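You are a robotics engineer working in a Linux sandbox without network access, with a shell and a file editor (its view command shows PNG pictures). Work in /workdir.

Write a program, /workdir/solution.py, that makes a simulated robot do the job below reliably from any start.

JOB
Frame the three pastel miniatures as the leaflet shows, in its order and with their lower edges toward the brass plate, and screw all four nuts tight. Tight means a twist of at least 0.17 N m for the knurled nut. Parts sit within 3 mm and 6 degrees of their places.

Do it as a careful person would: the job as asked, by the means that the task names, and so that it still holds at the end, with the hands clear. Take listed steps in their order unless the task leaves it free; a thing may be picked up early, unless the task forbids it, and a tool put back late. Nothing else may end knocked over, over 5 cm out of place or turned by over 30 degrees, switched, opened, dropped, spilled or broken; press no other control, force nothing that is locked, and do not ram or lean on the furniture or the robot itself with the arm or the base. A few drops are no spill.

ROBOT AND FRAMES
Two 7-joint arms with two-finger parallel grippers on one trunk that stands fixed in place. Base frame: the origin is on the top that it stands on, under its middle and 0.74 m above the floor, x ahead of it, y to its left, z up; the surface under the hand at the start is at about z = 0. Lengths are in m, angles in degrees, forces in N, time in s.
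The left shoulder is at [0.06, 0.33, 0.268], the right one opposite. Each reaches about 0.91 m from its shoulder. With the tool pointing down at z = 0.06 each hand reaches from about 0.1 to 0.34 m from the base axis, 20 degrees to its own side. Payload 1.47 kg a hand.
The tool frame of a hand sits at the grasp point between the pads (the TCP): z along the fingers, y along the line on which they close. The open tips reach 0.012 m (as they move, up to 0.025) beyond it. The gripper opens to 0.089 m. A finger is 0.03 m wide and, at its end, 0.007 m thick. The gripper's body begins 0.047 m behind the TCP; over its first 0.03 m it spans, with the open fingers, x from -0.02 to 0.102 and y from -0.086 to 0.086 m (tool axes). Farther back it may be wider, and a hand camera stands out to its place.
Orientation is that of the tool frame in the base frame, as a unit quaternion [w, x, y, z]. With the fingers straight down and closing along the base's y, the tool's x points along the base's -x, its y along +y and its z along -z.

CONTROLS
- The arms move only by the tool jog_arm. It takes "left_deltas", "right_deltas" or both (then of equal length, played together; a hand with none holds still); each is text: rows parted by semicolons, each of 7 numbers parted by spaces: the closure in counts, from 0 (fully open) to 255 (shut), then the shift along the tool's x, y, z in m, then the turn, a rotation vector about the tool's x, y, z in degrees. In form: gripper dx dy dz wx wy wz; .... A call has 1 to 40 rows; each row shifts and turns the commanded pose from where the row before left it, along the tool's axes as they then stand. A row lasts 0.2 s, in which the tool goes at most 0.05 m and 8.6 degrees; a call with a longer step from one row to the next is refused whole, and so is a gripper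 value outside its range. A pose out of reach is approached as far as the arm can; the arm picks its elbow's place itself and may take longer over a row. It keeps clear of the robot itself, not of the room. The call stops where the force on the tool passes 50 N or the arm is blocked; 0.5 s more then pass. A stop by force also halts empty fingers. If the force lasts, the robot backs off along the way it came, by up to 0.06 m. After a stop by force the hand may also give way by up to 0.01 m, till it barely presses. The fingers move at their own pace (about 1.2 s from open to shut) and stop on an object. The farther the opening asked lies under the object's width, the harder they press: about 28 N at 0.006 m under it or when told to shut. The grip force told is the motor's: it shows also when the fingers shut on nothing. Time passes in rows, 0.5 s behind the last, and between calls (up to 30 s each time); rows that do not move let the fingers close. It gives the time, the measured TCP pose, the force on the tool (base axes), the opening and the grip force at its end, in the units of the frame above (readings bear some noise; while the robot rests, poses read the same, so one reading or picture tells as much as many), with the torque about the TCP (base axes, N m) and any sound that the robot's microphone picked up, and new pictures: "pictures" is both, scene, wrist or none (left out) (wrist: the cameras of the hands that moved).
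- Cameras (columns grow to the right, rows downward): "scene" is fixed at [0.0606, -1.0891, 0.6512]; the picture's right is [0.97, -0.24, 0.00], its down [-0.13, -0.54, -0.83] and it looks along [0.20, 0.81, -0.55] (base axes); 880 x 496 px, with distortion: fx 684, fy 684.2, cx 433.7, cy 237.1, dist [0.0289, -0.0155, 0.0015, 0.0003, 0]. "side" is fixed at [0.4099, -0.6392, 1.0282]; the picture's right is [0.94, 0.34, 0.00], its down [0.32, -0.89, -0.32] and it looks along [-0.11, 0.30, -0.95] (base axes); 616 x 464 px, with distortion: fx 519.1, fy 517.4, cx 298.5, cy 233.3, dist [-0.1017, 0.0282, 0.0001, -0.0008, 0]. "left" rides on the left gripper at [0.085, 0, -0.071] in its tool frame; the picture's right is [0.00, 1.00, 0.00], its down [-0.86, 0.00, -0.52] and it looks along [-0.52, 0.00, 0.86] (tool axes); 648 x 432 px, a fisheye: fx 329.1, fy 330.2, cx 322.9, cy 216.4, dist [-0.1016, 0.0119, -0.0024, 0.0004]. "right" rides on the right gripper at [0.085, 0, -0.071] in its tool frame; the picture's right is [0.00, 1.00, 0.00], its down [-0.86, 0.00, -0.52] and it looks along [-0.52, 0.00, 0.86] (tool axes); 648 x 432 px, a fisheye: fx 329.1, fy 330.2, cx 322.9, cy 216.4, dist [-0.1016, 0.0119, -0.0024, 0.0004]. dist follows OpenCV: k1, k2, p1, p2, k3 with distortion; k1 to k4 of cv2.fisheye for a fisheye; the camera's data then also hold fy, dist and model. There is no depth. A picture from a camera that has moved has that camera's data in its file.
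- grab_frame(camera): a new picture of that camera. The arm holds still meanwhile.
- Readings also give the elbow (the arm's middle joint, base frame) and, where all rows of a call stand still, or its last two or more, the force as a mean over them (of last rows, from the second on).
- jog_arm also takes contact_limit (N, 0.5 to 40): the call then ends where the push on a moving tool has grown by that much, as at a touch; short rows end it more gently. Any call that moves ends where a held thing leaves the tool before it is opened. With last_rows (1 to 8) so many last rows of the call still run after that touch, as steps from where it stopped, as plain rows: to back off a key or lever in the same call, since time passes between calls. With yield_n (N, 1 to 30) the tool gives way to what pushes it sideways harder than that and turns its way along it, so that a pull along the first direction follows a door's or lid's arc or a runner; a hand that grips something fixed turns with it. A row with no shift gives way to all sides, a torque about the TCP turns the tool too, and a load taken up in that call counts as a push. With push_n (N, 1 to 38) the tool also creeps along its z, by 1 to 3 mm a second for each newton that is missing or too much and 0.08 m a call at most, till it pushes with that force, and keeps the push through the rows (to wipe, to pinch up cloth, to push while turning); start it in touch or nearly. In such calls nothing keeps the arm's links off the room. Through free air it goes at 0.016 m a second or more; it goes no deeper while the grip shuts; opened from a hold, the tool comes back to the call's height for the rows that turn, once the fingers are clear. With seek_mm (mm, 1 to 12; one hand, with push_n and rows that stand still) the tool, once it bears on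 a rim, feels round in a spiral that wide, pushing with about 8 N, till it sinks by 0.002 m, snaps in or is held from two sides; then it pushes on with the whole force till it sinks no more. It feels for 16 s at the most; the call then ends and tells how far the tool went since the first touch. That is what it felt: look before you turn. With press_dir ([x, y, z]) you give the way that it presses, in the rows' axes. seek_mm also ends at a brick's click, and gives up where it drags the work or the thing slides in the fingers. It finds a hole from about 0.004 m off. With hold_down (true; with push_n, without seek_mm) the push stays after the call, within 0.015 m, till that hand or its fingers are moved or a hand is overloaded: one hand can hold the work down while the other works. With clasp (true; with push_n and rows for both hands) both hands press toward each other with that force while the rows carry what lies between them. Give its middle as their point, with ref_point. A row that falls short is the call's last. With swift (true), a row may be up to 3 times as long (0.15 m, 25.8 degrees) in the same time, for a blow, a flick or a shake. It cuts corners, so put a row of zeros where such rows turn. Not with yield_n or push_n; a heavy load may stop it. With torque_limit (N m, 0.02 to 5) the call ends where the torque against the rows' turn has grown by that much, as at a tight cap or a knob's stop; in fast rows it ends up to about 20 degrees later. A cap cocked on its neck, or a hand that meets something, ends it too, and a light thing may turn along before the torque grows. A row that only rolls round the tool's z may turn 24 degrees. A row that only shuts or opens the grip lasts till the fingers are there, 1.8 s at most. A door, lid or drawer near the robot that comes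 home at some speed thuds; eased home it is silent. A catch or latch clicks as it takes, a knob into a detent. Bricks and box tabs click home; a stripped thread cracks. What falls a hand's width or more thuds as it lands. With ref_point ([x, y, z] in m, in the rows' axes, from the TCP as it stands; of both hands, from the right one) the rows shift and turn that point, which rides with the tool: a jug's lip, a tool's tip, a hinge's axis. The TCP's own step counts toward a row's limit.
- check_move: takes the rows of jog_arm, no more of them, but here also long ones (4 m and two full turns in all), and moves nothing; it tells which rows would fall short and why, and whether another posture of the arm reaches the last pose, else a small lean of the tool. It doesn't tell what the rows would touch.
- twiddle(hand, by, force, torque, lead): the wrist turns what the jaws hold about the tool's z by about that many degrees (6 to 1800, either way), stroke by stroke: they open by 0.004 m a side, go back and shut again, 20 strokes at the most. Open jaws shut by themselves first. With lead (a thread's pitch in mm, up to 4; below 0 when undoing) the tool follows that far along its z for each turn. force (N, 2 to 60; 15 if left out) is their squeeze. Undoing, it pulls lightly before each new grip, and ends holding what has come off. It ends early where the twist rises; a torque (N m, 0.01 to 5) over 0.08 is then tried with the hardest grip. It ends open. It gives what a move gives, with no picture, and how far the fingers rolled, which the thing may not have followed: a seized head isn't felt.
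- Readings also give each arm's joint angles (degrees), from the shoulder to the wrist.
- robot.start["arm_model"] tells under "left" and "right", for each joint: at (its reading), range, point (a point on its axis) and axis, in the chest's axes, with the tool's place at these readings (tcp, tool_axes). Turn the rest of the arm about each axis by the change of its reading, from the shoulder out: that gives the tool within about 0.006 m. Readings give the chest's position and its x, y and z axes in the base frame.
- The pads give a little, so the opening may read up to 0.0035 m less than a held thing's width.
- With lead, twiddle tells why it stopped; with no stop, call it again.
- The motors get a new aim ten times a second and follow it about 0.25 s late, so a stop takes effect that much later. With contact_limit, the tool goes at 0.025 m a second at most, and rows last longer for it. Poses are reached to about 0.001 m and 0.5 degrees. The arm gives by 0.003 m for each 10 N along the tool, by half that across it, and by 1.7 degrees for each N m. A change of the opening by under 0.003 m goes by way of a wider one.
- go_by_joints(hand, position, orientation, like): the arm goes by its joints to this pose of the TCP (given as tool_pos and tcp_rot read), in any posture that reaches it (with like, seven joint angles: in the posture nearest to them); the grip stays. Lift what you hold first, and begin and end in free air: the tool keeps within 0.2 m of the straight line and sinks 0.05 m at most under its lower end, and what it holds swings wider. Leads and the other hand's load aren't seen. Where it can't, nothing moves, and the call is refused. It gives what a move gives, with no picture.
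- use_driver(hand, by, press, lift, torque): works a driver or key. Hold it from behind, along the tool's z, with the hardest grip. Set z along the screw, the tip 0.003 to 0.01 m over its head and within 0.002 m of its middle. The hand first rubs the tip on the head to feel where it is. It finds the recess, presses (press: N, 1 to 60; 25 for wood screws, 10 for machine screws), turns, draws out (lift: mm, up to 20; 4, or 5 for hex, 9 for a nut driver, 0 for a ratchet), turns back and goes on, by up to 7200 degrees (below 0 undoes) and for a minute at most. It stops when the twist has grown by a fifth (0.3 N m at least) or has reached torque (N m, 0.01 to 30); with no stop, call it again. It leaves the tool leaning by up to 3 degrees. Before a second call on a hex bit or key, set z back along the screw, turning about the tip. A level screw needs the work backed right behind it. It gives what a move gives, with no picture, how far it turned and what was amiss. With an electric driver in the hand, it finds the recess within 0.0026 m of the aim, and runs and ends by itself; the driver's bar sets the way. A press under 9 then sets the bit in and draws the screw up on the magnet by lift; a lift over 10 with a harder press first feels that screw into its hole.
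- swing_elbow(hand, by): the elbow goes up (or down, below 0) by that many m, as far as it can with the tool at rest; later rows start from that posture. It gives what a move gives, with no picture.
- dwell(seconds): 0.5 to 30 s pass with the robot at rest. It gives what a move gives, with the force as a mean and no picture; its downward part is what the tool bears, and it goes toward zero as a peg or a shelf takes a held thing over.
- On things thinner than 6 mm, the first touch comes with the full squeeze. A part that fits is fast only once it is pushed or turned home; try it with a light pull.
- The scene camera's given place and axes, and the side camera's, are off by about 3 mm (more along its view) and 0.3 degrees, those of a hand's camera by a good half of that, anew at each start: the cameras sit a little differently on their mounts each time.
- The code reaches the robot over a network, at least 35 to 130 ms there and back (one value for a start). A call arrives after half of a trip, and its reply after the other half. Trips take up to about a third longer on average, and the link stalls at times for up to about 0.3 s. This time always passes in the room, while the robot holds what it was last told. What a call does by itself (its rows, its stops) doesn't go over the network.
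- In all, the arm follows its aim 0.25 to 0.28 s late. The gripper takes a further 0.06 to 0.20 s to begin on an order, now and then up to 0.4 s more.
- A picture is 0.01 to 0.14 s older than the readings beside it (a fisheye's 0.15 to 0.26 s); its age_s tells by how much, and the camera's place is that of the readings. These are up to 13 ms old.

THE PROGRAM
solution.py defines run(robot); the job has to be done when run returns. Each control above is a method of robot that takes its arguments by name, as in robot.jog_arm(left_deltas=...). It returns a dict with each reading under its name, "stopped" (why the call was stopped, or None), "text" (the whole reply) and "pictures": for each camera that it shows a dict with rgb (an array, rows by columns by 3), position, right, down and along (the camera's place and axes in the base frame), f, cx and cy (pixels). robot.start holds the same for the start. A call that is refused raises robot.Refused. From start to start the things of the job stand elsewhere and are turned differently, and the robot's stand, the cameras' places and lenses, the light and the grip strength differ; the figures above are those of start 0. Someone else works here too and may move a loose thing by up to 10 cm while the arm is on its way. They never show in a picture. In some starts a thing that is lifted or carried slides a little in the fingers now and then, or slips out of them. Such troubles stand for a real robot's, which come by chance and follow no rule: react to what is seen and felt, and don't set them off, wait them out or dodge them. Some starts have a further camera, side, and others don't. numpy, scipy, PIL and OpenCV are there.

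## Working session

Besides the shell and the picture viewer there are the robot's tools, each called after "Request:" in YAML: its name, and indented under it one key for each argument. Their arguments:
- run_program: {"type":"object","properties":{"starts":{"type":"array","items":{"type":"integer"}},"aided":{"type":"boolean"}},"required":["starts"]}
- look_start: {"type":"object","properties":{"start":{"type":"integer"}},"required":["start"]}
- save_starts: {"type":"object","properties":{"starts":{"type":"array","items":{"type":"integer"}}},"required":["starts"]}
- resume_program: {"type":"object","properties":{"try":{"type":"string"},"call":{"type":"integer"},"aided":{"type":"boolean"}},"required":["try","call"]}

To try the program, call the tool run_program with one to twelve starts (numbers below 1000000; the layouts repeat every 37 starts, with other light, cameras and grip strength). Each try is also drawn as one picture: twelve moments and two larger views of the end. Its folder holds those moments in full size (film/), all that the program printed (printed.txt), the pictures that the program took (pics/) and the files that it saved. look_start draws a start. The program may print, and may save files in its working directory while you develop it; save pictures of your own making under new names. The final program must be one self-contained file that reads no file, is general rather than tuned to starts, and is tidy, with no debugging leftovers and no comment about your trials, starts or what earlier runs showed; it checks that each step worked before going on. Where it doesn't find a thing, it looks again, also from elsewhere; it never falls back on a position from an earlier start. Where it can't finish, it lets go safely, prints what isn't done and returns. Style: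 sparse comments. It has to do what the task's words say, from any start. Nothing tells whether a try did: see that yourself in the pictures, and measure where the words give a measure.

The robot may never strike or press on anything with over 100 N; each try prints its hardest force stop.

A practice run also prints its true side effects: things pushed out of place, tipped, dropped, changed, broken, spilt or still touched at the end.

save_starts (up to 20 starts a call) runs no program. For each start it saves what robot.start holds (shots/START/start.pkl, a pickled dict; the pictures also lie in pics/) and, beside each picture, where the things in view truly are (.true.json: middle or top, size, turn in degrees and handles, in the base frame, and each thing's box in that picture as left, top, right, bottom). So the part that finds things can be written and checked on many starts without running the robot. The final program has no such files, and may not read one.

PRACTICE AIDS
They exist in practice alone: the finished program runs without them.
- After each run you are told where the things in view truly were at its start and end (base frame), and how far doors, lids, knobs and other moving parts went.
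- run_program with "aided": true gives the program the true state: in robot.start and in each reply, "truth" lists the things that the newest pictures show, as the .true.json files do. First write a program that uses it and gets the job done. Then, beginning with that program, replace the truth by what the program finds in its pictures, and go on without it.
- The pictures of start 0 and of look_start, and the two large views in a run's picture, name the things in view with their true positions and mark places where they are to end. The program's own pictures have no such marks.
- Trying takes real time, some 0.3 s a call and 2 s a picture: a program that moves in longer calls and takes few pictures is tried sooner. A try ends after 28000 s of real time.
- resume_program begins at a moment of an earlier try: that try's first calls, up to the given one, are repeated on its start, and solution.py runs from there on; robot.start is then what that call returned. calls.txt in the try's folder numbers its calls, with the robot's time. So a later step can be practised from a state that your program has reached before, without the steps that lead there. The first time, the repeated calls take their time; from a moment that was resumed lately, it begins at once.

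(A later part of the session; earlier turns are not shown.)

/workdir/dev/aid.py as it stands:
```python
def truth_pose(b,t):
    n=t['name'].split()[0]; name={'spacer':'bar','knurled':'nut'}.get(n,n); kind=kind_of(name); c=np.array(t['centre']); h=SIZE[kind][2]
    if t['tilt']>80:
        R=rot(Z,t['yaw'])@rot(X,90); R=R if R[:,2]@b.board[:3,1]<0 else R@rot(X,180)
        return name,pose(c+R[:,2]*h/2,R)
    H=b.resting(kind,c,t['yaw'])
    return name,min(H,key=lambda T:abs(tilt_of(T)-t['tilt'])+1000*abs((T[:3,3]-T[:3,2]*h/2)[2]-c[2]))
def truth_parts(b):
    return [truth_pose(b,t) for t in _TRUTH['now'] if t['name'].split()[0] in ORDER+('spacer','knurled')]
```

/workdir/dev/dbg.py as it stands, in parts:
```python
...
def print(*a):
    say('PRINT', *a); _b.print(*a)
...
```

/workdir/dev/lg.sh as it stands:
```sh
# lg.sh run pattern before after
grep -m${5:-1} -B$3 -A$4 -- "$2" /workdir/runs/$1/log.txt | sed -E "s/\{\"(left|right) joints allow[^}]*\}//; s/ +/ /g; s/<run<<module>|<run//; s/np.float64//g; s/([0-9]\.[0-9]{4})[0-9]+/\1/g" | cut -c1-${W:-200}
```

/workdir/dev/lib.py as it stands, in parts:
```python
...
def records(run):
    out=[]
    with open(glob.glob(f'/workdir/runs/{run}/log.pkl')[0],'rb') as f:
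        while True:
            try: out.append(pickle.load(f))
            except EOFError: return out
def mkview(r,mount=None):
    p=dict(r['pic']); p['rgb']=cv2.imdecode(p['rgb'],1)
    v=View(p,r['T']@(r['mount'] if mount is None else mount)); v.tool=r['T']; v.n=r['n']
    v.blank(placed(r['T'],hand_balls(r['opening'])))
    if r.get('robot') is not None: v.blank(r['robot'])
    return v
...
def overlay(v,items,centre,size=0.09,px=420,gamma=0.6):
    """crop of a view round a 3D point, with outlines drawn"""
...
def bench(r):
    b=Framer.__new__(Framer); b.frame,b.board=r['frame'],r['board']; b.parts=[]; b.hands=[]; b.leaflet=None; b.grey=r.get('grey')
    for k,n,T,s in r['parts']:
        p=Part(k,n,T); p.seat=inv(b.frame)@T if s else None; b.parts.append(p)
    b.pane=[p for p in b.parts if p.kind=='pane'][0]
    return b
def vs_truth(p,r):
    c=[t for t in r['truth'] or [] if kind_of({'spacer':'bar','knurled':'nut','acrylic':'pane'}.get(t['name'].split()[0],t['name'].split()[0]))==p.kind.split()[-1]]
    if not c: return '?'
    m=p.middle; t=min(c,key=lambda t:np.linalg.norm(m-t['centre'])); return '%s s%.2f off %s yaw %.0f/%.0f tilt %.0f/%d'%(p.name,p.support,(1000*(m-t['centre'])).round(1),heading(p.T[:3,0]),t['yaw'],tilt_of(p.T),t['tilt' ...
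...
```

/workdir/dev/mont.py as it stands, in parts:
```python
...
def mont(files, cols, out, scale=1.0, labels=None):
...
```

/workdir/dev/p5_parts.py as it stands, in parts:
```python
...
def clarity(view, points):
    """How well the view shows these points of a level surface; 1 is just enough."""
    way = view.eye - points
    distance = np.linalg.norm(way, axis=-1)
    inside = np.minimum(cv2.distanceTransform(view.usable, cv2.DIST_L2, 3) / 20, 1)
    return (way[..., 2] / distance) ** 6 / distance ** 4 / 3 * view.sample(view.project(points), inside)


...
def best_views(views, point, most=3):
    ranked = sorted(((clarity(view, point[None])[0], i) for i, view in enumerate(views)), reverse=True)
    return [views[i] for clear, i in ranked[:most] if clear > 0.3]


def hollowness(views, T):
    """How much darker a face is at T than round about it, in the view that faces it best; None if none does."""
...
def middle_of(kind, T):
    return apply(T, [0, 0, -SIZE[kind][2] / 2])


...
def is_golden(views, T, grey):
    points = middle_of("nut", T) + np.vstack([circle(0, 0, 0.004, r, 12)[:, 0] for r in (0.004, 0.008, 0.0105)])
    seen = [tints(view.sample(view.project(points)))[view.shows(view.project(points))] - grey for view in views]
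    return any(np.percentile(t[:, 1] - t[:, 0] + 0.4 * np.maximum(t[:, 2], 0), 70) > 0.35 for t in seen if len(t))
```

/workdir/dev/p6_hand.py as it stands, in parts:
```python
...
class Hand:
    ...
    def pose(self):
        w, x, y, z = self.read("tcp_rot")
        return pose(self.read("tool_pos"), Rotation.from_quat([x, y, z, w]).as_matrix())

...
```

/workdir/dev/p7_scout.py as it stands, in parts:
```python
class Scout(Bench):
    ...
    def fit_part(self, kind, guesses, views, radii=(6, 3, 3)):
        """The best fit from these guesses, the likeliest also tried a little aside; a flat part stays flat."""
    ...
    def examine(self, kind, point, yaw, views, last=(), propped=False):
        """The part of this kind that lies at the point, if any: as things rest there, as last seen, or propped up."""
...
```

```bash
cd /workdir; f(){ sed -E "s/\{\"(left|right) joints allow[^}]*\}//; s/ +/ /g; s/np.float64//g" runs/$1/log.txt | cut -c1-150; }; f 030_start41 | sed -n '/CHECKPOINT 294/,$p' | grep -E '^( !!|TOOK|MOUNT|CHECKP| gauged| located| loose| >)|take$|lay_down$' | grep -v -E 'go_|view|look_round' | head -120
```

```text
CHECKPOINT 294 mounted nut
MOUNT nut
 loose nut[ 391 -572 18] nut[ 278 -536 18] nut[ 434 -515 13]t33
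 r jog #304 662s [ 0.4784 -0.5249 0.1392] o0.0474 F [-0.5, 0.2, 0.3] follow<open<reach_for<take
 r jog #310 670s [ 0.4454 -0.5582 0.1278] o0.0474 F [0.0, 0.0, 0.0] follow<move<sidestep<take
 located nut off [ 0.3 -0.1 0.9] yaw -90/-67 tilt 34/32
 loose nut[ 396 -572 22]t91 nut[ 278 -536 18] nut[ 434 -515 13]t34
 r jog #313 674s [ 0.4455 -0.5584 0.1279] o0.0474 F [-0.4, 0.1, 0.1] follow<open<take
 r jog #314 675s [ 0.4499 -0.5106 0.0617] o0.0474 F [-1.2, 0.6, -0.4] follow<move<take
 located nut off [0.4 0. 0.8] yaw -90/-67 tilt 33/32
 r jog #317 678s [ 0.4484 -0.511 0.0589] o0.0474 F [-1.1, 1.0, 0.1] follow<move<take
 r jog #319 683s [ 0.4405 -0.5131 0.0325] o0.0247 F [0.5, -0.1, 0.1] follow<open<take
 r jog #320 685s [ 0.4409 -0.5118 0.1158] o0.0247 F [0.5, 0.0, -0.5] follow<move<take
TOOK nut right 15 1.5 False
 > lay_down
 !! r jog_arm the nut slipped out of the fingers follow<move<carry<lay_down o 0.0156 [ 0.2284 -0.7349 0.11 ] t689.4 stopped in row 18 (right hand): th
CHECKPOINT 321 recover nut
 loose nut[ 396 -572 22]t91 nut[ 278 -536 18] nut[ 267 -793 8]t180
MOUNT nut
 r jog #331 701s [ 0.1187 -0.7429 0.1389] o0.0478 F [0.3, 0.5, 0.2] follow<open<reach_for<take
 r jog #335 706s [ 0.2279 -0.5358 0.1296] o0.0478 F [-0.4, 0.5, 0.2] follow<move<sidestep<take
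 located nut off [0.5 0.5 0. ] yaw -90/2 tilt 0/0
 loose nut[ 392 -572 18] nut[ 278 -536 18] nut[ 267 -793 8]t180
 r jog #338 709s [ 0.2279 -0.5358 0.1297] o0.0478 F [0.6, -0.2, -0.1] follow<open<take
 r jog #339 710s [ 0.2788 -0.5354 0.0669] o0.0478 F [-0.8, -0.5, -1.0] follow<move<take
 located nut off [0.4 0.5 0. ] yaw -90/2 tilt 0/0
 r jog #342 712s [ 0.2781 -0.5357 0.0653] o0.0478 F [0.9, -0.8, -0.3] follow<move<take
 r jog #344 718s [ 0.2785 -0.5356 0.0396] o0.0247 F [-0.1, 0.1, 0.1] follow<open<take
 r jog #345 720s [ 0.2775 -0.5358 0.1143] o0.0247 F [0.5, -0.4, -0.7] follow<move<take
TOOK nut right 0 0.5 True
 > screw_on
 gauged nut [-0.06 -0.01 -0.38 0.01 -0.56 -0. ] off [ 0.3 0.7 -0.2] yaw -90/1 tilt 1/0
 gauged nut [-0.03 -0.01 -0.04 0.01 0.25 -0. ] off [-0. 0.3 0.3] yaw -90/2 tilt 0/0
CHECKPOINT 366 mounted nut
MOUNT nut
 r jog #367 912s [ 0.3723 -0.3703 0.1316] o0.0474 F [-0.7, 0.0, 0.4] follow<open<reach_for<take
 r jog #371 917s [ 0.3416 -0.5715 0.1297] o0.0474 F [-0.4, 0.9, -0.1] follow<move<sidestep<take
 located nut off [0.3 0.5 0. ] yaw -90/-1 tilt 0/0
 loose nut[ 391 -572 18] nut[ 267 -793 8]t180
 r jog #374 919s [ 0.3417 -0.5714 0.1297] o0.0474 F [0.0, 0.6, 0.2] follow<open<take
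 r jog #375 921s [ 0.3916 -0.572 0.0672] o0.0474 F [-0.4, -0.8, 0.1] follow<move<take
 located nut off [0.2 0.5 0. ] yaw -90/-1 tilt 0/0
 r jog #378 923s [ 0.3914 -0.572 0.065 ] o0.0474 F [0.4, 0.3, 0.1] follow<move<take
 r jog #380 928s [ 0.3921 -0.572 0.0396] o0.0248 F [-1.1, -0.1, 0.4] follow<open<take
 r jog #381 930s [ 0.3925 -0.5713 0.1144] o0.0248 F [0.3, 0.0, -0.4] follow<move<take
TOOK nut right 0 0.5 True
 > screw_on
 gauged nut [-0.35 -0.03 -0.2 0.01 -0.04 0. ] off [0.2 0.7 0.4] yaw -90/-1 tilt 0/0
 gauged nut [ 0. -0.01 -0.04 0.01 0.26 -0. ] off [-0.2 -0. 0.3] yaw -91/-2 tilt 0/0
CHECKPOINT 402 mounted nut
MOUNT nut
 loose nut[ 268 -793 8]t180
 r jog #412 1133s [ 0.175 -0.7887 0.1391] o0.0468 F [0.8, 0.3, 0.2] follow<open<reach_for<take
 r jog #416 1138s [ 0.3182 -0.7457 0.1059] o0.0468 F [0.3, 0.3, -0.9] follow<move<sidestep<take
 located nut off [ 0.2 -0.6 -0. ] yaw -90/-8 tilt 179/180
 loose nut[ 267 -793 8]t179
 r jog #419 1141s [ 0.3182 -0.7457 0.106 ] o0.0468 F [0.5, -0.1, -0.9] follow<open<take
 r jog #420 1143s [ 0.266 -0.7624 0.0494] o0.0468 F [0.3, 0.0, 0.6] follow<move<take
 located nut off [ 0.2 -0.6 -0.1] yaw -90/-8 tilt 179/180
 r jog #423 1145s [ 0.2663 -0.7642 0.0493] o0.0468 F [0.2, -0.3, -0.4] follow<move<take
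 r jog #425 1150s [ 0.2676 -0.7822 0.0314] o0.0246 F [0.7, 0.8, 0.0] follow<open<take
 r jog #426 1153s [ 0.2671 -0.7823 0.133 ] o0.0246 F [-0.6, 0.3, -0.7] follow<move<take
TOOK nut right 135 9.8 False
 > lay_down
 r jog #427 1162s [ 0.1223 -0.7974 0.1116] o0.0246 F [0.8, -0.4, 0.3] follow<move<carry<lay_down
 r jog #428 1165s [ 0.0866 -0.7944 0.1064] o0.0246 F [-0.3, -0.6, -1.2] follow<move<carry<lay_down
 gauged nut SLID [ 1.74 0. -1.29 0.01 -0.16 -0. ] off [-0.5 -0.2 -1.4] yaw -104/0 tilt 90/91
 r jog #431 1167s [ 0.0869 -0.7924 0.0412] o0.0246 F [0.0, -0.5, -0.5] follow<move<lay_down
 r jog #433 1171s [ 0.0876 -0.7929 0.0284] o0.0370 F [0.1, 0.6, -0.8] follow<open<let_go<lay_down
 r jog #434 1173s [ 0.087 -0.8128 0.1031] o0.0370 F [0.3, 0.7, -0.1] follow<move<let_go<lay_down
CHECKPOINT 434 recover nut
 loose nut[ 87 -771 13]t88
CHECKPOINT 443 moved nut
MOUNT nut
 loose nut[ 87 -771 13]t89
 r jog #453 1215s [ 0.0899 -0.8589 0.1389] o0.0468 F [0.2, 0.5, -0.1] follow<open<reach_for<take
 r jog #460 1224s [ 0.0368 -0.7117 0.0917] o0.0468 F [-0.3, 0.7, 0.3] follow<move<sidestep<take
 located nut off [-0.1 0.5 -0.1] yaw 91/1 tilt 88/90
 loose nut[ 87 -771 13]t88
 r jog #463 1226s [ 0.0372 -0.7117 0.0917] o0.0468 F [0.2, -0.3, -0.1] follow<open<take
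 r jog #464 1228s [ 0.085 -0.7299 0.0409] o0.0468 F [-0.4, 1.3, 0.0] follow<move<take
 located nut off [-0.1 0.5 -0.3] yaw 90/1 tilt 89/90
 r jog #467 1230s [ 0.0851 -0.7317 0.04 ] o0.0468 F [0.2, -0.2, 0.9] follow<move<take
 r jog #469 1235s [ 0.087 -0.7526 0.0259] o0.0246 F [-0.2, 1.3, 1.1] follow<open<take
 r jog #470 1238s [ 0.0873 -0.7533 0.1144] o0.0246 F [0.2, 0.0, -0.5] follow<move<take
TOOK nut right -30 2.5 False
 > lay_down
 !! r jog_arm the nut slipped out of the fingers follow<move<carry<lay_down o 0.0154 [ 0.0744 -0.7677 0.107 ] t1245.8 stopped in row 36 (right hand): 
CHECKPOINT 471 recover nut
 loose nut[ 111 -818 8]t180
MOUNT nut
 loose nut[ 111 -818 8]t180
 r jog #491 1288s [ 0.1167 -0.9079 0.1385] o0.0467 F [-0.2, -0.1, -1.0] follow<open<reach_for<take
 r jog #495 1293s [ 0.1614 -0.7734 0.106 ] o0.0467 F [-0.7, 0.6, 0.2] follow<move<sidestep<take
 located nut off [0.1 0.4 0.3] yaw -90/-160 tilt 179/180
 loose nut[ 111 -818 8]t179
 r jog #498 1296s [ 0.1614 -0.7736 0.1062] o0.0467 F [0.2, -0.4, 0.3] follow<open<take
 r jog #499 1297s [ 0.1115 -0.7915 0.0522] o0.0467 F [-0.7, 0.4, 0.3] follow<move<take
 located nut off [0.1 0.4 0.3] yaw -90/-160 tilt 179/180
 r jog #502 1300s [ 0.1117 -0.7912 0.0516] o0.0467 F [0.3, 0.4, -0.6] follow<move<take
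 r jog #504 1305s [ 0.1116 -0.8068 0.0325] o0.0246 F [-0.2, 0.1, -0.3] follow<open<take
 !! r jog_arm the nut slipped out of the fingers follow<move<take o 0.0157 [ 0.1115 -0.8074 0.1303] t1307.8 stopped in row 10 (right hand): the held t
CHECKPOINT 505 recover nut
 loose nut[ 159 -822 13]t88
MOUNT nut
 loose nut[ 159 -822 13]t89
 r jog #524 1350s [ 0.1681 -0.9205 0.1392] o0.0470 F [0.1, 0.2, 0.5] follow<open<reach_for<take
 r jog #528 1358s [ 0.1191 -0.8879 0.0907] o0.0470 F [-0.1, -0.2, -0.5] follow<move<sidestep<take
 located nut off [ 0.2 0.2 -0.4] yaw -161/-75 tilt 88/90
 loose nut[ 159 -822 13]t88
 r jog #531 1361s [ 0.1188 -0.888 0.0911] o0.0470 F [0.6, -0.6, 0.6] follow<open<take
 r jog #532 1363s [ 0.1192 -0.8332 0.0409] o0.0470 F [-0.2, -0.7, 0.1] follow<move<take
 located nut off [ 0.1 0.2 -0.8] yaw -161/-75 tilt 88/90
 r jog #535 1365s [ 0.1213 -0.832 0.0398] o0.0470 F [0.1, 0.6, 0.7] follow<move<take
 r jog #537 1370s [ 0.1423 -0.8256 0.0261] o0.0247 F [-0.8, 0.4, -0.3] follow<open<take
 r jog #538 1373s [ 0.1429 -0.8255 0.1137] o0.0247 F [-0.6, 0.5, -0.1] follow<move<take
TOOK nut right -30 2.5 False
 > lay_down
 r jog #539 1379s [ 0.0738 -0.77 0.1055] o0.0247 F [0.0, -0.2, -0.6] follow<move<carry<lay_down
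 gauged nut [ 1.75 0.02 0.55 -0.04 1.03 0. ] off [1.3 0. 0.2] yaw 0/136 tilt 1/2
```

```bash
cd /workdir; f(){ sed -E "s/\{\"(left|right) joints allow[^}]*\}//; s/ +/ /g; s/np.float64//g" runs/$1/log.txt | cut -c1-150; }; f 030_start64 | sed -n '/CHECKPOINT 296/,$p' | grep -E '^( !!|TOOK|MOUNT|CHECKP| gauged| located| loose| >|TROUB)|view .*take' | head -70; f 030_start42 | grep -B8 -A3 'TROUBLE in locate'; f 030_start42 | grep -B6 't55' | grep view; f 030_start41 | grep -B6 '22\]t91' | grep view
```

```text
CHECKPOINT 296 mounted nut
MOUNT nut
 > look_round
 loose nut[ 431 -416 12]t31 nut[ 459 -476 8] nut[ 315 -305 15]t88
 view 62 r look<take<mount<assemble
 view 63 r look<take<mount<assemble
 located nut off [-0.3 -0.5 1.1] yaw -45/-147 tilt 28/29
 loose nut[ 431 -416 13]t28 nut[ 459 -476 8] nut[ 315 -305 15]t88
 view 64 r look<take<mount<assemble
 located nut off [-0.3 -0.5 1.2] yaw -45/-147 tilt 29/29
TOOK nut right 0 0.5 False
 > lay_down
 gauged nut [-0.01 -0.83 -1.1 -0.21 -0.02 -0. ] off [-0.2 -0.5 0.5] yaw -0/-100 tilt 0/1
CHECKPOINT 327 recover nut
 > look_round
 loose nut[ 459 -476 8] nut[ 318 -308 12]t91 nut[ 494 -397 18]
CHECKPOINT 336 moved nut
MOUNT nut
 view 69 r look<take<mount<assemble
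 view 70 r look<take<mount<assemble
 located nut off [ 0.3 -0.3 0. ] yaw -45/-100 tilt 0/0
 loose nut[ 459 -476 8] nut[ 318 -308 12]t91 nut[ 494 -397 18]
 view 71 r look<take<mount<assemble
 located nut off [ 0.3 -0.2 0. ] yaw -45/-100 tilt 0/0
TOOK nut right 0 0.5 True
 > screw_on
 gauged nut [ 0.26 0.02 0.18 0. -0.03 0. ] off [-0.8 0.5 -0. ] yaw -45/-100 tilt 0/0
 gauged nut [ 0.15 -0.01 0.16 0. 0.04 -0. ] off [-0.2 0.6 -0.2] yaw -45/-100 tilt 0/0
CHECKPOINT 372 mounted nut
MOUNT nut
 > look_round
 loose nut[ 459 -476 8]
TROUBLE in take the nut is not where it was seen
CHECKPOINT 381 recover nut
MOUNT nut
 > look_round
 loose nut[ 459 -476 8] nut[ 309 -301 13]t92
 view 80 r look<take<mount<assemble
 view 81 r look<take<mount<assemble
 located nut off [ 0.3 -0.3 0.9] yaw 33/-46 tilt 92/90
 loose nut[ 459 -476 8] nut[ 309 -300 13]t92
 view 82 r look<take<mount<assemble
 located nut off [ 0.2 -0.3 1. ] yaw 22/-46 tilt 91/90
TOOK nut right -60 4.8 False
 > lay_down
 gauged nut SLID [ 0.3 -0.01 0.78 -1.63 -6.08 -0. ] off [ 0.8 -0.1 0.2] yaw 0/12 tilt 9/14
CHECKPOINT 412 recover nut
 > look_round
 loose nut[ 459 -476 8] nut[ 491 -396 18]
CHECKPOINT 422 moved nut
MOUNT nut
 view 87 r look<take<mount<assemble
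 view 88 r look<take<mount<assemble
 located nut off [-0.2 0.2 0. ] yaw -45/12 tilt 0/0
 loose nut[ 459 -476 8] nut[ 491 -396 18]
 view 89 r look<take<mount<assemble
 located nut off [-0.3 0.2 0. ] yaw -45/12 tilt 0/0
TOOK nut right 0 0.5 True
 > screw_on
 gauged nut [ 0.18 -0.02 0.18 -0. 0.24 0. ] off [-0.4 0.9 -0.2] yaw -45/12 tilt 0/0
 gauged nut [ 0.03 0.01 0.04 -0. 0.05 0. ] off [-0.1 -0.2 0.4] yaw -46/12 tilt 0/0
CHECKPOINT 458 mounted nut
MOUNT nut
 view 92 r look<take<mount<assemble
 view 93 r look<take<mount<assemble
 located nut off [0.2 0.3 0. ] yaw -45/64 tilt 0/0
 loose nut[ 459 -476 8]
 view 94 r look<take<mount<assemble
TROUBLE in locate the nut is not where it was seen
CHECKPOINT 469 recover nut
TOUCH height -0.0005
CHECKPOINT 492 mounted nut
MOUNT nut
 r jog #493 1016s [ 0.6648 -0.2806 0.1328] o0.0469 F [-0.7, -0.5, -0.2] follow<open<reach_for<take
 r go_ #494 1018s [ 0.6078 -0.5661 0.1339] o0.0469 F [-0.2, -0.6, -1.1] [-23 31 -1 89 2 62 20] swing<go<reach_for<take
 view 105 r look<take<mount<assemble
 r jog #497 1021s [ 0.5728 -0.603 0.1436] o0.0469 F [0.3, 0.1, 0.5] follow<move<sidestep<take
 view 106 r look<take<mount<assemble
TROUBLE in locate the nut is not where it was seen
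PRINT Trying again: the nut is not where it was seen.
CHECKPOINT 499 recover nut
 > look_round
 view 75 r look<take<mount<assemble
 view 76 r look<take<mount<assemble
 view 60 r look<take<mount<assemble
 view 61 r look<take<mount<assemble
 view 63 r look<look_from<<genexpr><look_round<recover
 view 64 r look<look_from<<genexpr><look_round<recover
 view 65 r look<look_from<<genexpr><look_round<recover
```

```bash
cd /workdir/dev && cat > t_d5.py <<'E'
from lib import *
ims=[];labs=[]
for run,idx,c in (('030_start64',(94,),(0.459,-0.476,0.008)),('030_start42',(105,106),(0.617,-0.578,0.018)),('030_start42',(75,76),(0.694,-0.572,0.018)),('030_start41',(60,61),(0.391,-0.572,0.018)),('030_start64',(74,75,76),(0.309,-0.3,0.012))):
    R=records(run); r=R[idx[0]]; b=bench(r); V=[mkview(R[i]) for i in idx]; c=np.array(c)
    print(run,idx,R[idx[0]]['tag'][:30],[(t['centre'],t['tilt']) for t in r['truth'] if 'knurl' in t['name']])
    T0=pose(c+0.008*Z); T,s=b.fit_part('nut',[T0],V,(10,5,3)); p=b.examine('nut',c,0,best_views(V,c,6),[T])
    print('  flat fit %.2f'%s,(1000*(middle_of('nut',T)-c)).round(1),'golden',is_golden(V,T,b.grey),'clar',[round(clarity(v,c[None])[0],1) for v in V],'hollow',hollowness(V,T),p and vs_truth(p,r))
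    for v in V: ims.append(overlay(v,[(T,nut_outline,(0,255,0))],c,0.05,300)); labs.append(run[9:]+' %d'%v.n)
mont(ims,5,'/workdir/v/a.png',1,labs)
E
python3 t_d5.py | sed 's/np.float[0-9]*//g'
```

```text
030_start64 (94,) look<take<mount<assemble [([0.431, -0.175, 0.05], 0), ([0.66, -0.285, 0.05], 0), ([0.595, -0.347, 0.05], 0), ([0.389, -0.455, 0.008], 0)]
  flat fit 0.00 [0. 0. 0.] golden False clar [(215.4)] hollow 0.02007389 None
030_start42 (105, 106) look<take<mount<assemble [([0.694, -0.572, 0.018], 0), ([0.433, -0.176, 0.05], 0), ([0.664, -0.282, 0.05], 0), ([0.617, -0.578, 0.018], 0)]
  flat fit 0.68 [ 0.5  0.1 -0. ] golden True clar [(136.1), (84.8)] hollow -0.003106594 nut s0.68 off [0.5 0.1 0. ] yaw 0/-67 tilt 0/0
030_start42 (75, 76) look<take<mount<assemble [([0.694, -0.572, 0.018], 0), ([0.433, -0.176, 0.05], 0), ([0.546, -0.544, 0.008], 0), ([0.617, -0.578, 0.018], 0)]
  flat fit 0.86 [ 0.2 -0.   0. ] golden True clar [(0.0), (1.4)] hollow -0.00052309036 nut s0.85 off [ 0.3 -0.   0. ] yaw 0/12 tilt 0/0
030_start41 (60, 61) look<take<mount<assemble [([0.434, -0.515, 0.012], 32), ([0.284, -0.132, 0.05], 0), ([0.278, -0.536, 0.018], 0), ([0.391, -0.572, 0.018], 0)]
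  flat fit 0.98 [0.3 0.4 0. ] golden True clar [(8.5), (17.9)] hollow 0.013435841 nut s0.98 off [0.3 0.3 0. ] yaw -0/-1 tilt 0/0
030_start64 (74, 75, 76) look<look_from<<genexpr><look_ [([0.432, -0.175, 0.05], 0), ([0.663, -0.282, 0.05], 0), ([0.309, -0.3, 0.012], 90), ([0.459, -0.476, 0.008], 0)]
  flat fit 0.40 [ 1.9  1.7 -0. ] golden True clar [(97.1), (106.8), (75.1)] hollow -0.16110325 nut s0.81 off [-0.3 -0.6  1. ] yaw 34/-46 tilt 93/90
```

View /workdir/v/a.png

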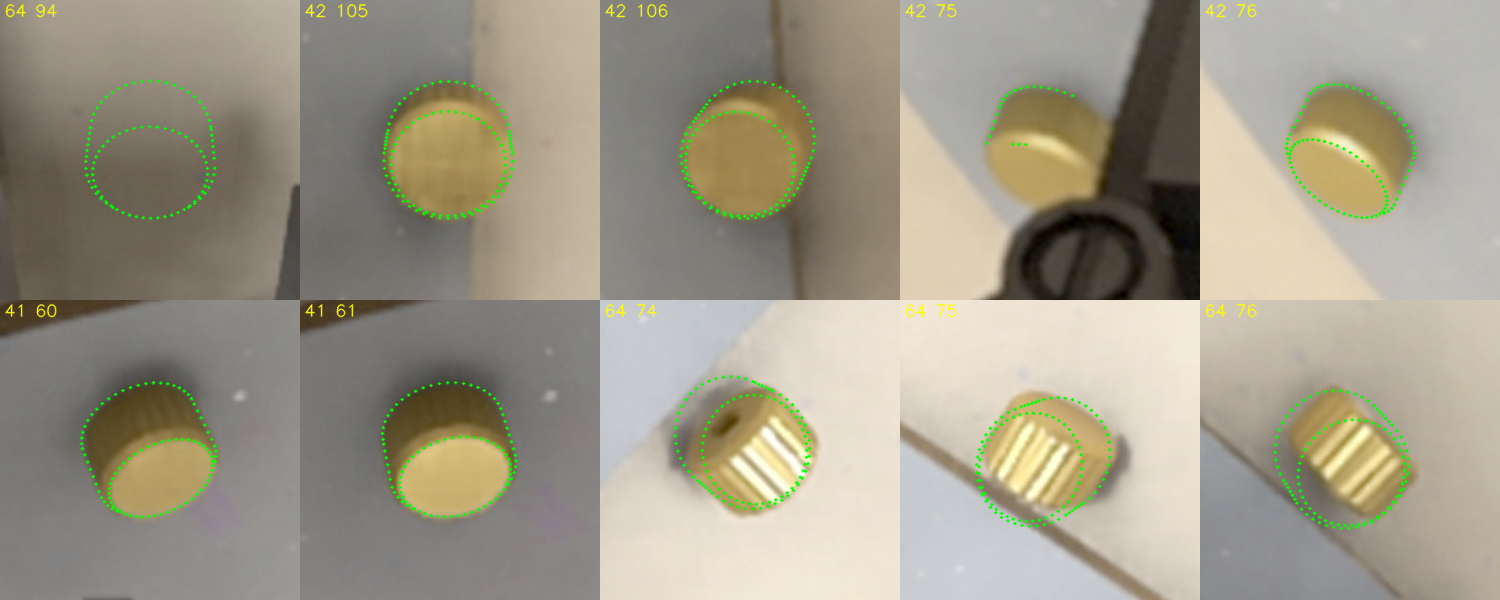

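```bash
cd /workdir; ls; ls dev; wc -l dev/p[0-9]_*.py; cat dev/mk.sh dev/sum.sh dev/lg.sh dev/ed.py; cat dev/p0_head.py dev/p1_geom.py dev/p2_kin.py
```

```text
__pycache__
dev
dev_bak1
dev_bak2
dev_bak3
dev_bak4
pics
runs
shots
solution.py
start0
v
aid.py
ba0.pkl
base0.py
dbg.py
drops.py
e10.py
e11.py
e12.py
e6.py
e7.py
e8.py
e9.py
ed.py
fast.py
h.pkl
lg.sh
lib.py
loc.py
mk.sh
mont.py
old
p0_head.py
p1_geom.py
p2_kin.py
p3_cam.py
p4_fit.py
p5_parts.py
p6_hand.py
p7_bench.py
p7_scout.py
p8_handle.py
p9_job.py
rectfn.py
res.py
sum.sh
sv.py
t_ba.py
t_ba2.py
t_chart.py
t_clr.py
t_d2.py
t_d3.py
t_d4.py
t_d5.py
t_dist.py
t_drop.py
t_g.py
t_h.py
t_kin.py
t_m.py
t_mast.py
t_name.py
t_pane.py
t_plan.py
t_pn.py
t_rect.py
t_side.py
t_spot.py
t_val.py
t_w.py
t_w2.py
t_w3.py
trace.py
truth.pkl
val.pkl
watch.pkl
    30 dev/p0_head.py
   160 dev/p1_geom.py
   135 dev/p2_kin.py
    68 dev/p3_cam.py
   248 dev/p4_fit.py
   173 dev/p5_parts.py
   217 dev/p6_hand.py
   267 dev/p7_bench.py
   233 dev/p7_scout.py
   418 dev/p8_handle.py
   288 dev/p9_job.py
  2237 total
cd /workdir/dev; cat p[0-9]_*.py dbg.py "$@" > ../solution.py; cd ..; python3 -m py_compile solution.py
# sum.sh RUNGLOB [extra pattern]: the story of each run
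for d in /workdir/runs/$1; do echo "== $(basename $d) $(grep '^CHECKPOINT' $d/log.txt | awk '$3=="mounted"{printf "%s%s ", substr($4,1,1),$2}') $(grep '^END' $d/log.txt)"; grep -E "^(TROUBLE|CRASH|PRINT Stop|HOOKED False|CHECKPOINT [0-9]+ (trouble|recover)|  gauged [a-z]+ SLID|${2:-zzz})" $d/log.txt | sed 's/CHECKPOINT/  @/; s/TROUBLE in/T/; s/  */ /g' | cut -c1-${W:-150} | head -${N:-14}; done
# lg.sh run pattern before after
grep -m${5:-1} -B$3 -A$4 -- "$2" /workdir/runs/$1/log.txt | sed -E "s/\{\"(left|right) joints allow[^}]*\}//; s/ +/ /g; s/<run<<module>|<run//; s/np.float64//g; s/([0-9]\.[0-9]{4})[0-9]+/\1/g" | cut -c1-${W:-200}
d='/workdir/dev/'
def sub(f,a,b):
    s=open(d+f).read(); assert s.count(a)==1,(f,a,s.count(a)); open(d+f,'w').write(s.replace(a,b))
def cut(f,a,b,new):
    s=open(d+f).read(); assert s.count(a)==1,(f,a,s.count(a)); i=s.index(a); j=s.index(b,i+1) if b else len(s); open(d+f,'w').write(s[:i]+new+s[j:])
"""Frames three miniatures: sets them into their windows, adds the spacer bars and the pane, tightens the nuts."""
import collections
import contextlib
import copy
import itertools

import cv2
import numpy as np
from scipy.spatial import ConvexHull
from scipy.spatial.transform import Rotation

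X, Y, Z = np.eye(3)

# Lengths in m, angles in degrees. A part's origin is the middle of its top face, with x across it and y
# toward its upper edge. The frame's origin is on its mat: x along the windows, y away from the brass plate.
SIZE = {"miniature": (0.054, 0.076, 0.011), "bar": (0.018, 0.116, 0.013), "edgewise bar": (0.013, 0.116, 0.018),
        "nut": (0.025, 0.025, 0.016), "pane": (0.26, 0.12, 0.004), "frame": (0.26, 0.12, 0.015)}
ORDER = ("sunset", "birch", "moonlight")
NEEDED = {**dict.fromkeys(ORDER, 1), "bar": 2, "pane": 1, "nut": 4}
BOARD_TOP, MAT_TOP, REST_TOP, STUD_TOP = 0.010, 0.025, 0.038, 0.050
WINDOW_X, WINDOW_Y, WINDOW_HALF, WINDOW_DEPTH = (-0.072, 0.0, 0.072), 0.004, (0.029, 0.040), 0.003
STUDS = np.array([[-0.119, -0.045], [0.119, 0.045], [0.119, -0.045], [-0.119, 0.045]])
BOARD_MIDDLE, BOARD_HALF = np.array([0, -0.055]), np.array([0.38, 0.15])
PANE_STAND = (-0.275, -0.055)
OPEN = 0.0889
THREAD_PITCH, THREAD_TURNS, TWIST = 0.001, 6, 0.24


class Trouble(Exception):
    """A step did not go as planned; whoever catches it looks again."""


# ---------------------------------------------------------------- geometry

def unit(v):
    v = np.asarray(v, float)
    return v / np.maximum(np.linalg.norm(v, axis=-1, keepdims=True), 1e-12)


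def rot(axis, degrees):
    return cv2.Rodrigues(unit(axis) * np.radians(degrees))[0]


def rotvec(R):
    return Rotation.from_matrix(R).as_rotvec()


def from_axes(x, y, z):
    return Rotation.from_matrix(np.c_[x, y, z]).as_matrix()


def pose(p=(0, 0, 0), R=None):
    T = np.eye(4)
    T[:3, 3] = p
    if R is not None:
        T[:3, :3] = R
    return T


def inv(T):
    return pose(-T[:3, :3].T @ T[:3, 3], T[:3, :3].T)


def apply(T, points):
    return np.asarray(points, float) @ T[:3, :3].T + T[:3, 3]


def twist(x):
    return pose(x[:3], cv2.Rodrigues(np.array(x[3:6], float))[0])


def shifted(T, d):
    return pose(d) @ T


def raised(T, height):
    return shifted(T, height * Z)


def turned_about(point, axis, degrees):
    return pose(point, rot(axis, degrees)) @ pose(-np.asarray(point, float))


def heading(v):
    return np.degrees(np.arctan2(v[1], v[0]))


def wrapped(degrees):
    return (degrees + 180) % 360 - 180


def tilt_of(T):
    return np.degrees(np.arccos(np.clip(T[2, 2], -1, 1)))


def level(T, z):
    return pose([T[0, 3], T[1, 3], z], rot(Z, heading(T[:3, 0])))


def gap(A, B):
    return np.linalg.norm(A[:3, 3] - B[:3, 3]), np.degrees(np.linalg.norm(rotvec(A[:3, :3].T @ B[:3, :3])))


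def between(A, B, share):
    turn = rotvec(A[:3, :3].T @ B[:3, :3])
    return pose(A[:3, 3] + share * (B[:3, 3] - A[:3, 3]), A[:3, :3] @ cv2.Rodrigues(share * turn)[0])


def downward(yaw):
    """Tool pointing down with its camera toward the given heading."""
    return rot(Z, yaw) @ np.diag([1.0, -1.0, -1.0])


def sheet(T, half_x, half_y, step):
    """Grid of points on the xy plane of T: the first index runs along x, the second along y."""
    x, y = (np.arange(-round(h / step), round(h / step) + 1) * step for h in (half_x, half_y))
    return apply(T, np.stack(np.broadcast_arrays(x[:, None], y[None, :], 0.0), -1))


def capsule(a, b, radius, n):
    """Balls, as rows of x, y, z, radius, from a to b."""
    return np.c_[np.linspace(a, b, n), np.full(n, radius)]


def placed(T, balls):
    return np.c_[apply(T, balls[:, :3]), balls[:, 3]]


def box(T, size):
    """A box that hangs from the top face at T."""
    half = np.array(size) / 2
    return inv(T @ pose([0, 0, -half[2]])), half


def block(T, low, high):
    low, high = np.array(low, float), np.array(high, float)
    return inv(T @ pose((low + high) / 2)), (high - low) / 2


def in_boxes(points, boxes):
    """The points in each box's own axes, and the boxes' half sizes."""
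    back, half = (np.array(column) for column in zip(*boxes))
    return points @ back[:, :3, :3].transpose(0, 2, 1) + back[:, None, :3, 3], half[:, None]


def room_to_boxes(balls, boxes):
    local, half = in_boxes(balls[:, :3], boxes)
    d = np.abs(local) - half
    return (np.linalg.norm(np.maximum(d, 0), axis=2) + np.minimum(d.max(2), 0) - balls[:, 3]).min()


def room_to_balls(a, b):
    squares = (a[:, :3] ** 2).sum(1)[:, None] + (b[:, :3] ** 2).sum(1) - 2 * a[:, :3] @ b[:, :3].T
    return (np.sqrt(np.maximum(squares, 0)) - a[:, None, 3] - b[:, 3]).min()


def crossings(start, way, half):
    """Where rays enter and leave boxes, in lengths of the way."""
    ends = np.stack([(-half - start) / (way + 1e-12), (half - start) / (way + 1e-12)])
    return ends.min(0).max(2), ends.max(0).min(2)


def behind(eye, points, boxes):
    local, half = in_boxes(np.vstack([eye, points]), boxes)
    enter, leave = crossings(local[:, :1], local[:, 1:] - local[:, :1], half)
    return ((enter < leave) & (enter < 0.995) & (leave > 0)).any(0)


def heights(points, boxes):
    """The height of the topmost box at each point."""
    local, half = in_boxes(np.vstack([0 * Z, Z, points * [1, 1, 0]]), boxes)
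    enter, leave = crossings(local[:, 2:], local[:, 1:2] - local[:, :1], half)
    return np.where(enter < leave, leave, 0).max(0)


def settled(foot, middle, half_height, boxes):
    """The pose of a body's middle once its foot, points about the origin, has come to rest on the boxes."""
    up = Z
    for _ in range(2):
        under = middle - half_height * up
        points = under + foot - np.outer(foot @ up, up)
        points[:, 2] = heights(points, boxes)
        if np.ptp(points[:, 2]) < 1e-4:
            return pose([*middle[:2], points[0, 2] + half_height])
        planes = ConvexHull(np.vstack([points, middle - Z])).equations
        planes = planes[planes[:, 2] > 0.01]
        tops = -(planes[:, :2] @ middle[:2] + planes[:, 3]) / planes[:, 2]
        up = unit(planes[tops.argmin(), :3] * [1, 1, 0] + max(planes[tops.argmin(), 2], 0.7) * Z)
    lean = rot(np.cross(Z, up), np.degrees(np.arccos(min(up[2], 1))))
    return pose([*middle[:2], tops.min() + half_height / up[2]], lean)


# ---------------------------------------------------------------- the robot's shape

class Chain:
    def __init__(self, model, chest):
        self.at = np.radians(model["at"])
        self.low, self.high = (np.radians(model["range"]) + [0.05, -0.05]).T
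        self.points = apply(chest, model["point"])
        self.axes = unit(np.array(model["axis"]) @ chest[:3, :3].T)
        self.tool = chest @ pose(model["tcp"], from_axes(*model["tool_axes"]))
        self.cross = np.array([np.cross(np.eye(3), a) for a in self.axes])
        self.square = self.cross @ self.cross
        self.shoulder = self.points[0]
        self.mirror = np.sign(self.axes[0][2])

    def forward(self, q):
        d = (q - self.at)[:, None, None]
        steps = np.tile(np.eye(4), (7, 1, 1))
        steps[:, :3, :3] += np.sin(d) * self.cross + (1 - np.cos(d)) * self.square
        steps[:, :3, 3] = self.points - np.einsum("nij,nj->ni", steps[:, :3, :3], self.points)
        for i in range(1, 7):
            steps[i] = steps[i - 1] @ steps[i]
        points = np.einsum("nij,nj->ni", steps[:, :3, :3], self.points) + steps[:, :3, 3]
        return steps[6] @ self.tool, points, np.einsum("nij,nj->ni", steps[:, :3, :3], self.axes)

    def solve(self, T, seed):
        q, best = np.clip(seed, self.low, self.high), []
        for _ in range(40):
            now, points, axes = self.forward(q)
            e = np.r_[T[:3, 3] - now[:3, 3], 0.3 * cv2.Rodrigues(T[:3, :3] @ now[:3, :3].T)[0].ravel()]
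            best.append(np.linalg.norm(e))
            if best[-1] < 3e-4:
                return q
            if len(best) > 6 and best[-1] > 0.85 * best[-6]:
                break
            J = np.vstack([np.cross(axes, now[:3, 3] - points).T, 0.3 * axes.T])
            for _ in range(2):
                step = J.T @ np.linalg.solve(J @ J.T + (1e-5 + 0.02 * best[-1]) * np.eye(6), e)
                stuck = (q + step < self.low) | (q + step > self.high)
                if not stuck.any():
                    break
                J = J * np.where(stuck, 0.05, 1)
            q = np.clip(q + step / max(1, np.abs(step).max() / 0.5), self.low, self.high)
        return None

    def seeds(self, T):
        """Joint angles to start a search from: the elbow up first, then swung aside."""
        wrist = T[:3, 3] - 0.27 * T[:3, 2] - self.shoulder
        if not 0.15 < np.linalg.norm(wrist) < 0.76:
            return
        ahead, span = heading(wrist), np.hypot(*wrist[:2])
        for elbow, bent in itertools.product((0, 30, -30, 60, -60, 90, -90), (1, -1)):
            q = np.radians([self.mirror * ahead - 0.5 * elbow, np.interp(span, [0.2, 0.45, 0.7], [-5, 15, 60]), elbow,
                            np.interp(span, [0.2, 0.5, 0.7], [165, 125, 70]), 0, 0, 0])
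            straight, _, axes = self.forward(q)
            bend = bent * np.cross(axes[5], straight[:3, 2])
            q[4] = np.arctan2(np.cross(axes[4], bend) @ T[:3, 2], bend @ T[:3, 2])
            if abs(q[4]) > 2.1:
                continue
            q[5] = bent * np.arccos(np.clip(straight[:3, 2] @ T[:3, 2], -1, 1))
            R = self.forward(q)[0][:3, :3].T @ T[:3, :3]
            q[6] = self.mirror * np.arctan2(R[1, 0] - R[0, 1], R[0, 0] + R[1, 1])
            yield q

    def arcs(self, A, B):
        """Runs of tool poses from A to B that swing round the shoulder and turn mainly about the vertical."""
        foot, turn = self.shoulder * [1, 1, 0], Rotation.from_matrix(B[:3, :3] @ A[:3, :3].T).as_quat()
        ends = np.array([[np.hypot(*p[:2]), heading(p), p[2]] for p in (A[:3, 3] - foot, B[:3, 3] - foot)])
        swing = ends[1, 1] - ends[0, 1]
        twisted = wrapped(2 * np.degrees(np.arctan2(turn[2], turn[3])) - swing)
        for (wider, higher), roll in itertools.product(((0, 0), (0, 0.05), (0.08, 0.03), (-0.08, 0.05), (0, 0.12)),
                                                       (twisted, twisted - np.copysign(360, twisted))):
            n = int(max(abs(swing + roll) / 14, abs(roll) / 14, abs(swing) / 6, gap(A, B)[0] / 0.035, 6))
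            tipping, run = pose(R=rot(Z, -swing - roll) @ B[:3, :3]), []
            for share in np.arange(1, n) / n:
                bow = min(1, 4 * share, 4 - 4 * share)
                span, bearing, z = ends[0] + share * (ends[1] - ends[0]) + [bow * wider, 0, bow * higher]
                run.append(pose(foot + rot(Z, bearing) @ [span, 0, z],
                                rot(Z, share * (swing + roll)) @ between(A, tipping, share)[:3, :3]))
            yield run + [B]

    def balls(self, q):
        """The links from the foot to the wrist."""
        T, p, a = self.forward(q)
        up, fore, side = unit(p[2] - p[1]), self.mirror * a[4], self.mirror * a
        wrist = p[6] - T[:3, 2] * (T[:3, 2] @ (p[6] - p[5]))
        bend = p[5] - 0.19 * fore
        ends = np.array([p[0] - 0.26 * Z, p[0], p[1], p[1] + 0.06 * side[1], p[1] + 0.06 * side[1] + 0.07 * up, p[2],
                         p[3], p[3] - 0.07 * side[3], p[3] - 0.07 * side[3], bend, bend, p[5] - 0.045 * side[5],
                         p[5], wrist, wrist, T[:3, 3] - 0.16 * T[:3, 2]])
        link = LINKS[:, 0].astype(int)
        return T, np.c_[ends[2 * link] + LINKS[:, 1:2] * (ends[2 * link + 1] - ends[2 * link]), LINKS[:, 2]]


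LINKS = np.array([(link, share, radius) for link, (radius, n) in enumerate(
    [(0.055, 7), (0.062, 2), (0.06, 5), (0.058, 2), (0.055, 4), (0.045, 6), (0.046, 3), (0.043, 3)])
    for share in np.linspace(0, 1, n)])
MAST = np.vstack([capsule([0, 0, 0.1], [-0.155, 0, 0.72], 0.022, 22), [[0.012, 0, 0.01, 0.052], [-0.1, 0, 0.9, 0.15]],
                  capsule([-0.09, 0, 0.09], [0.06, 0, 0.09], 0.035, 6)])
MOUNT = pose([0.085, 0, -0.071], from_axes([0, 1, 0], [-0.8564, 0, -0.5163], [-0.5163, 0, 0.8564]))


def linkage(opening):
    return np.arcsin((np.clip(opening, 0, OPEN) / 2 - 0.009) / 0.055)


def reach(opening):
    """How far the finger tips stand out beyond the TCP."""
    return 0.055 * np.cos(linkage(opening)) - 0.0298


def hand_balls(opening):
    """Fingers, gripper body and camera in the tool frame."""
    tip, pad, knee = reach(opening), opening / 2, linkage(opening) + 0.452
    half = [capsule([-0.0115, pad + 0.0035, tip - back], [0.0115, pad + 0.0035, tip - back], 0.0035, 5)
            for back in (0.0035, 0.009, 0.015)]
    half += [capsule([-0.008, pad + 0.007, tip - back], [0.008, pad + 0.007, tip - back], 0.007, 3)
             for back in (0.024, 0.034)]
    half.append(capsule([-0.008, pad + 0.018, tip - 0.05], [0.008, pad + 0.018, tip - 0.05], 0.011, 2))
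    y, z = 0.035 + 0.0503 * np.sin(knee), 0.0503 * np.cos(knee) - 0.0909
    half.append(capsule([-0.01, y, z], [0.01, y, z], 0.0065, 3))
    half.append(capsule([0, 0.016, -0.1], [0, 0.008, -0.15], 0.037, 3))
    half = np.vstack(half)
    return np.vstack([half, half * [1, -1, 1, 1], capsule([0.089, 0, -0.078], [0.045, 0, -0.14], 0.019, 4),
                      [[0.089, 0.008, -0.075, 0.019], [0.089, -0.008, -0.075, 0.019], [-0.05, 0, -0.15, 0.028]]])


def part_balls(kind):
    w, l, t = SIZE[kind]
    if kind == "nut":
        return np.array([[0.005 * np.cos(a), 0.005 * np.sin(a), -t / 2, t / 2] for a in np.arange(6) * np.pi / 3])
    d = min(w, t)
    x, y, z = (np.linspace(-1, 1, int(np.ceil(s / 0.02)) + 1 if s > d else 1) * (s - d) / 2 for s in (w, l, t))
    return np.array([[a, b, c - t / 2, d / 2] for a in x for b in y for c in z])
```

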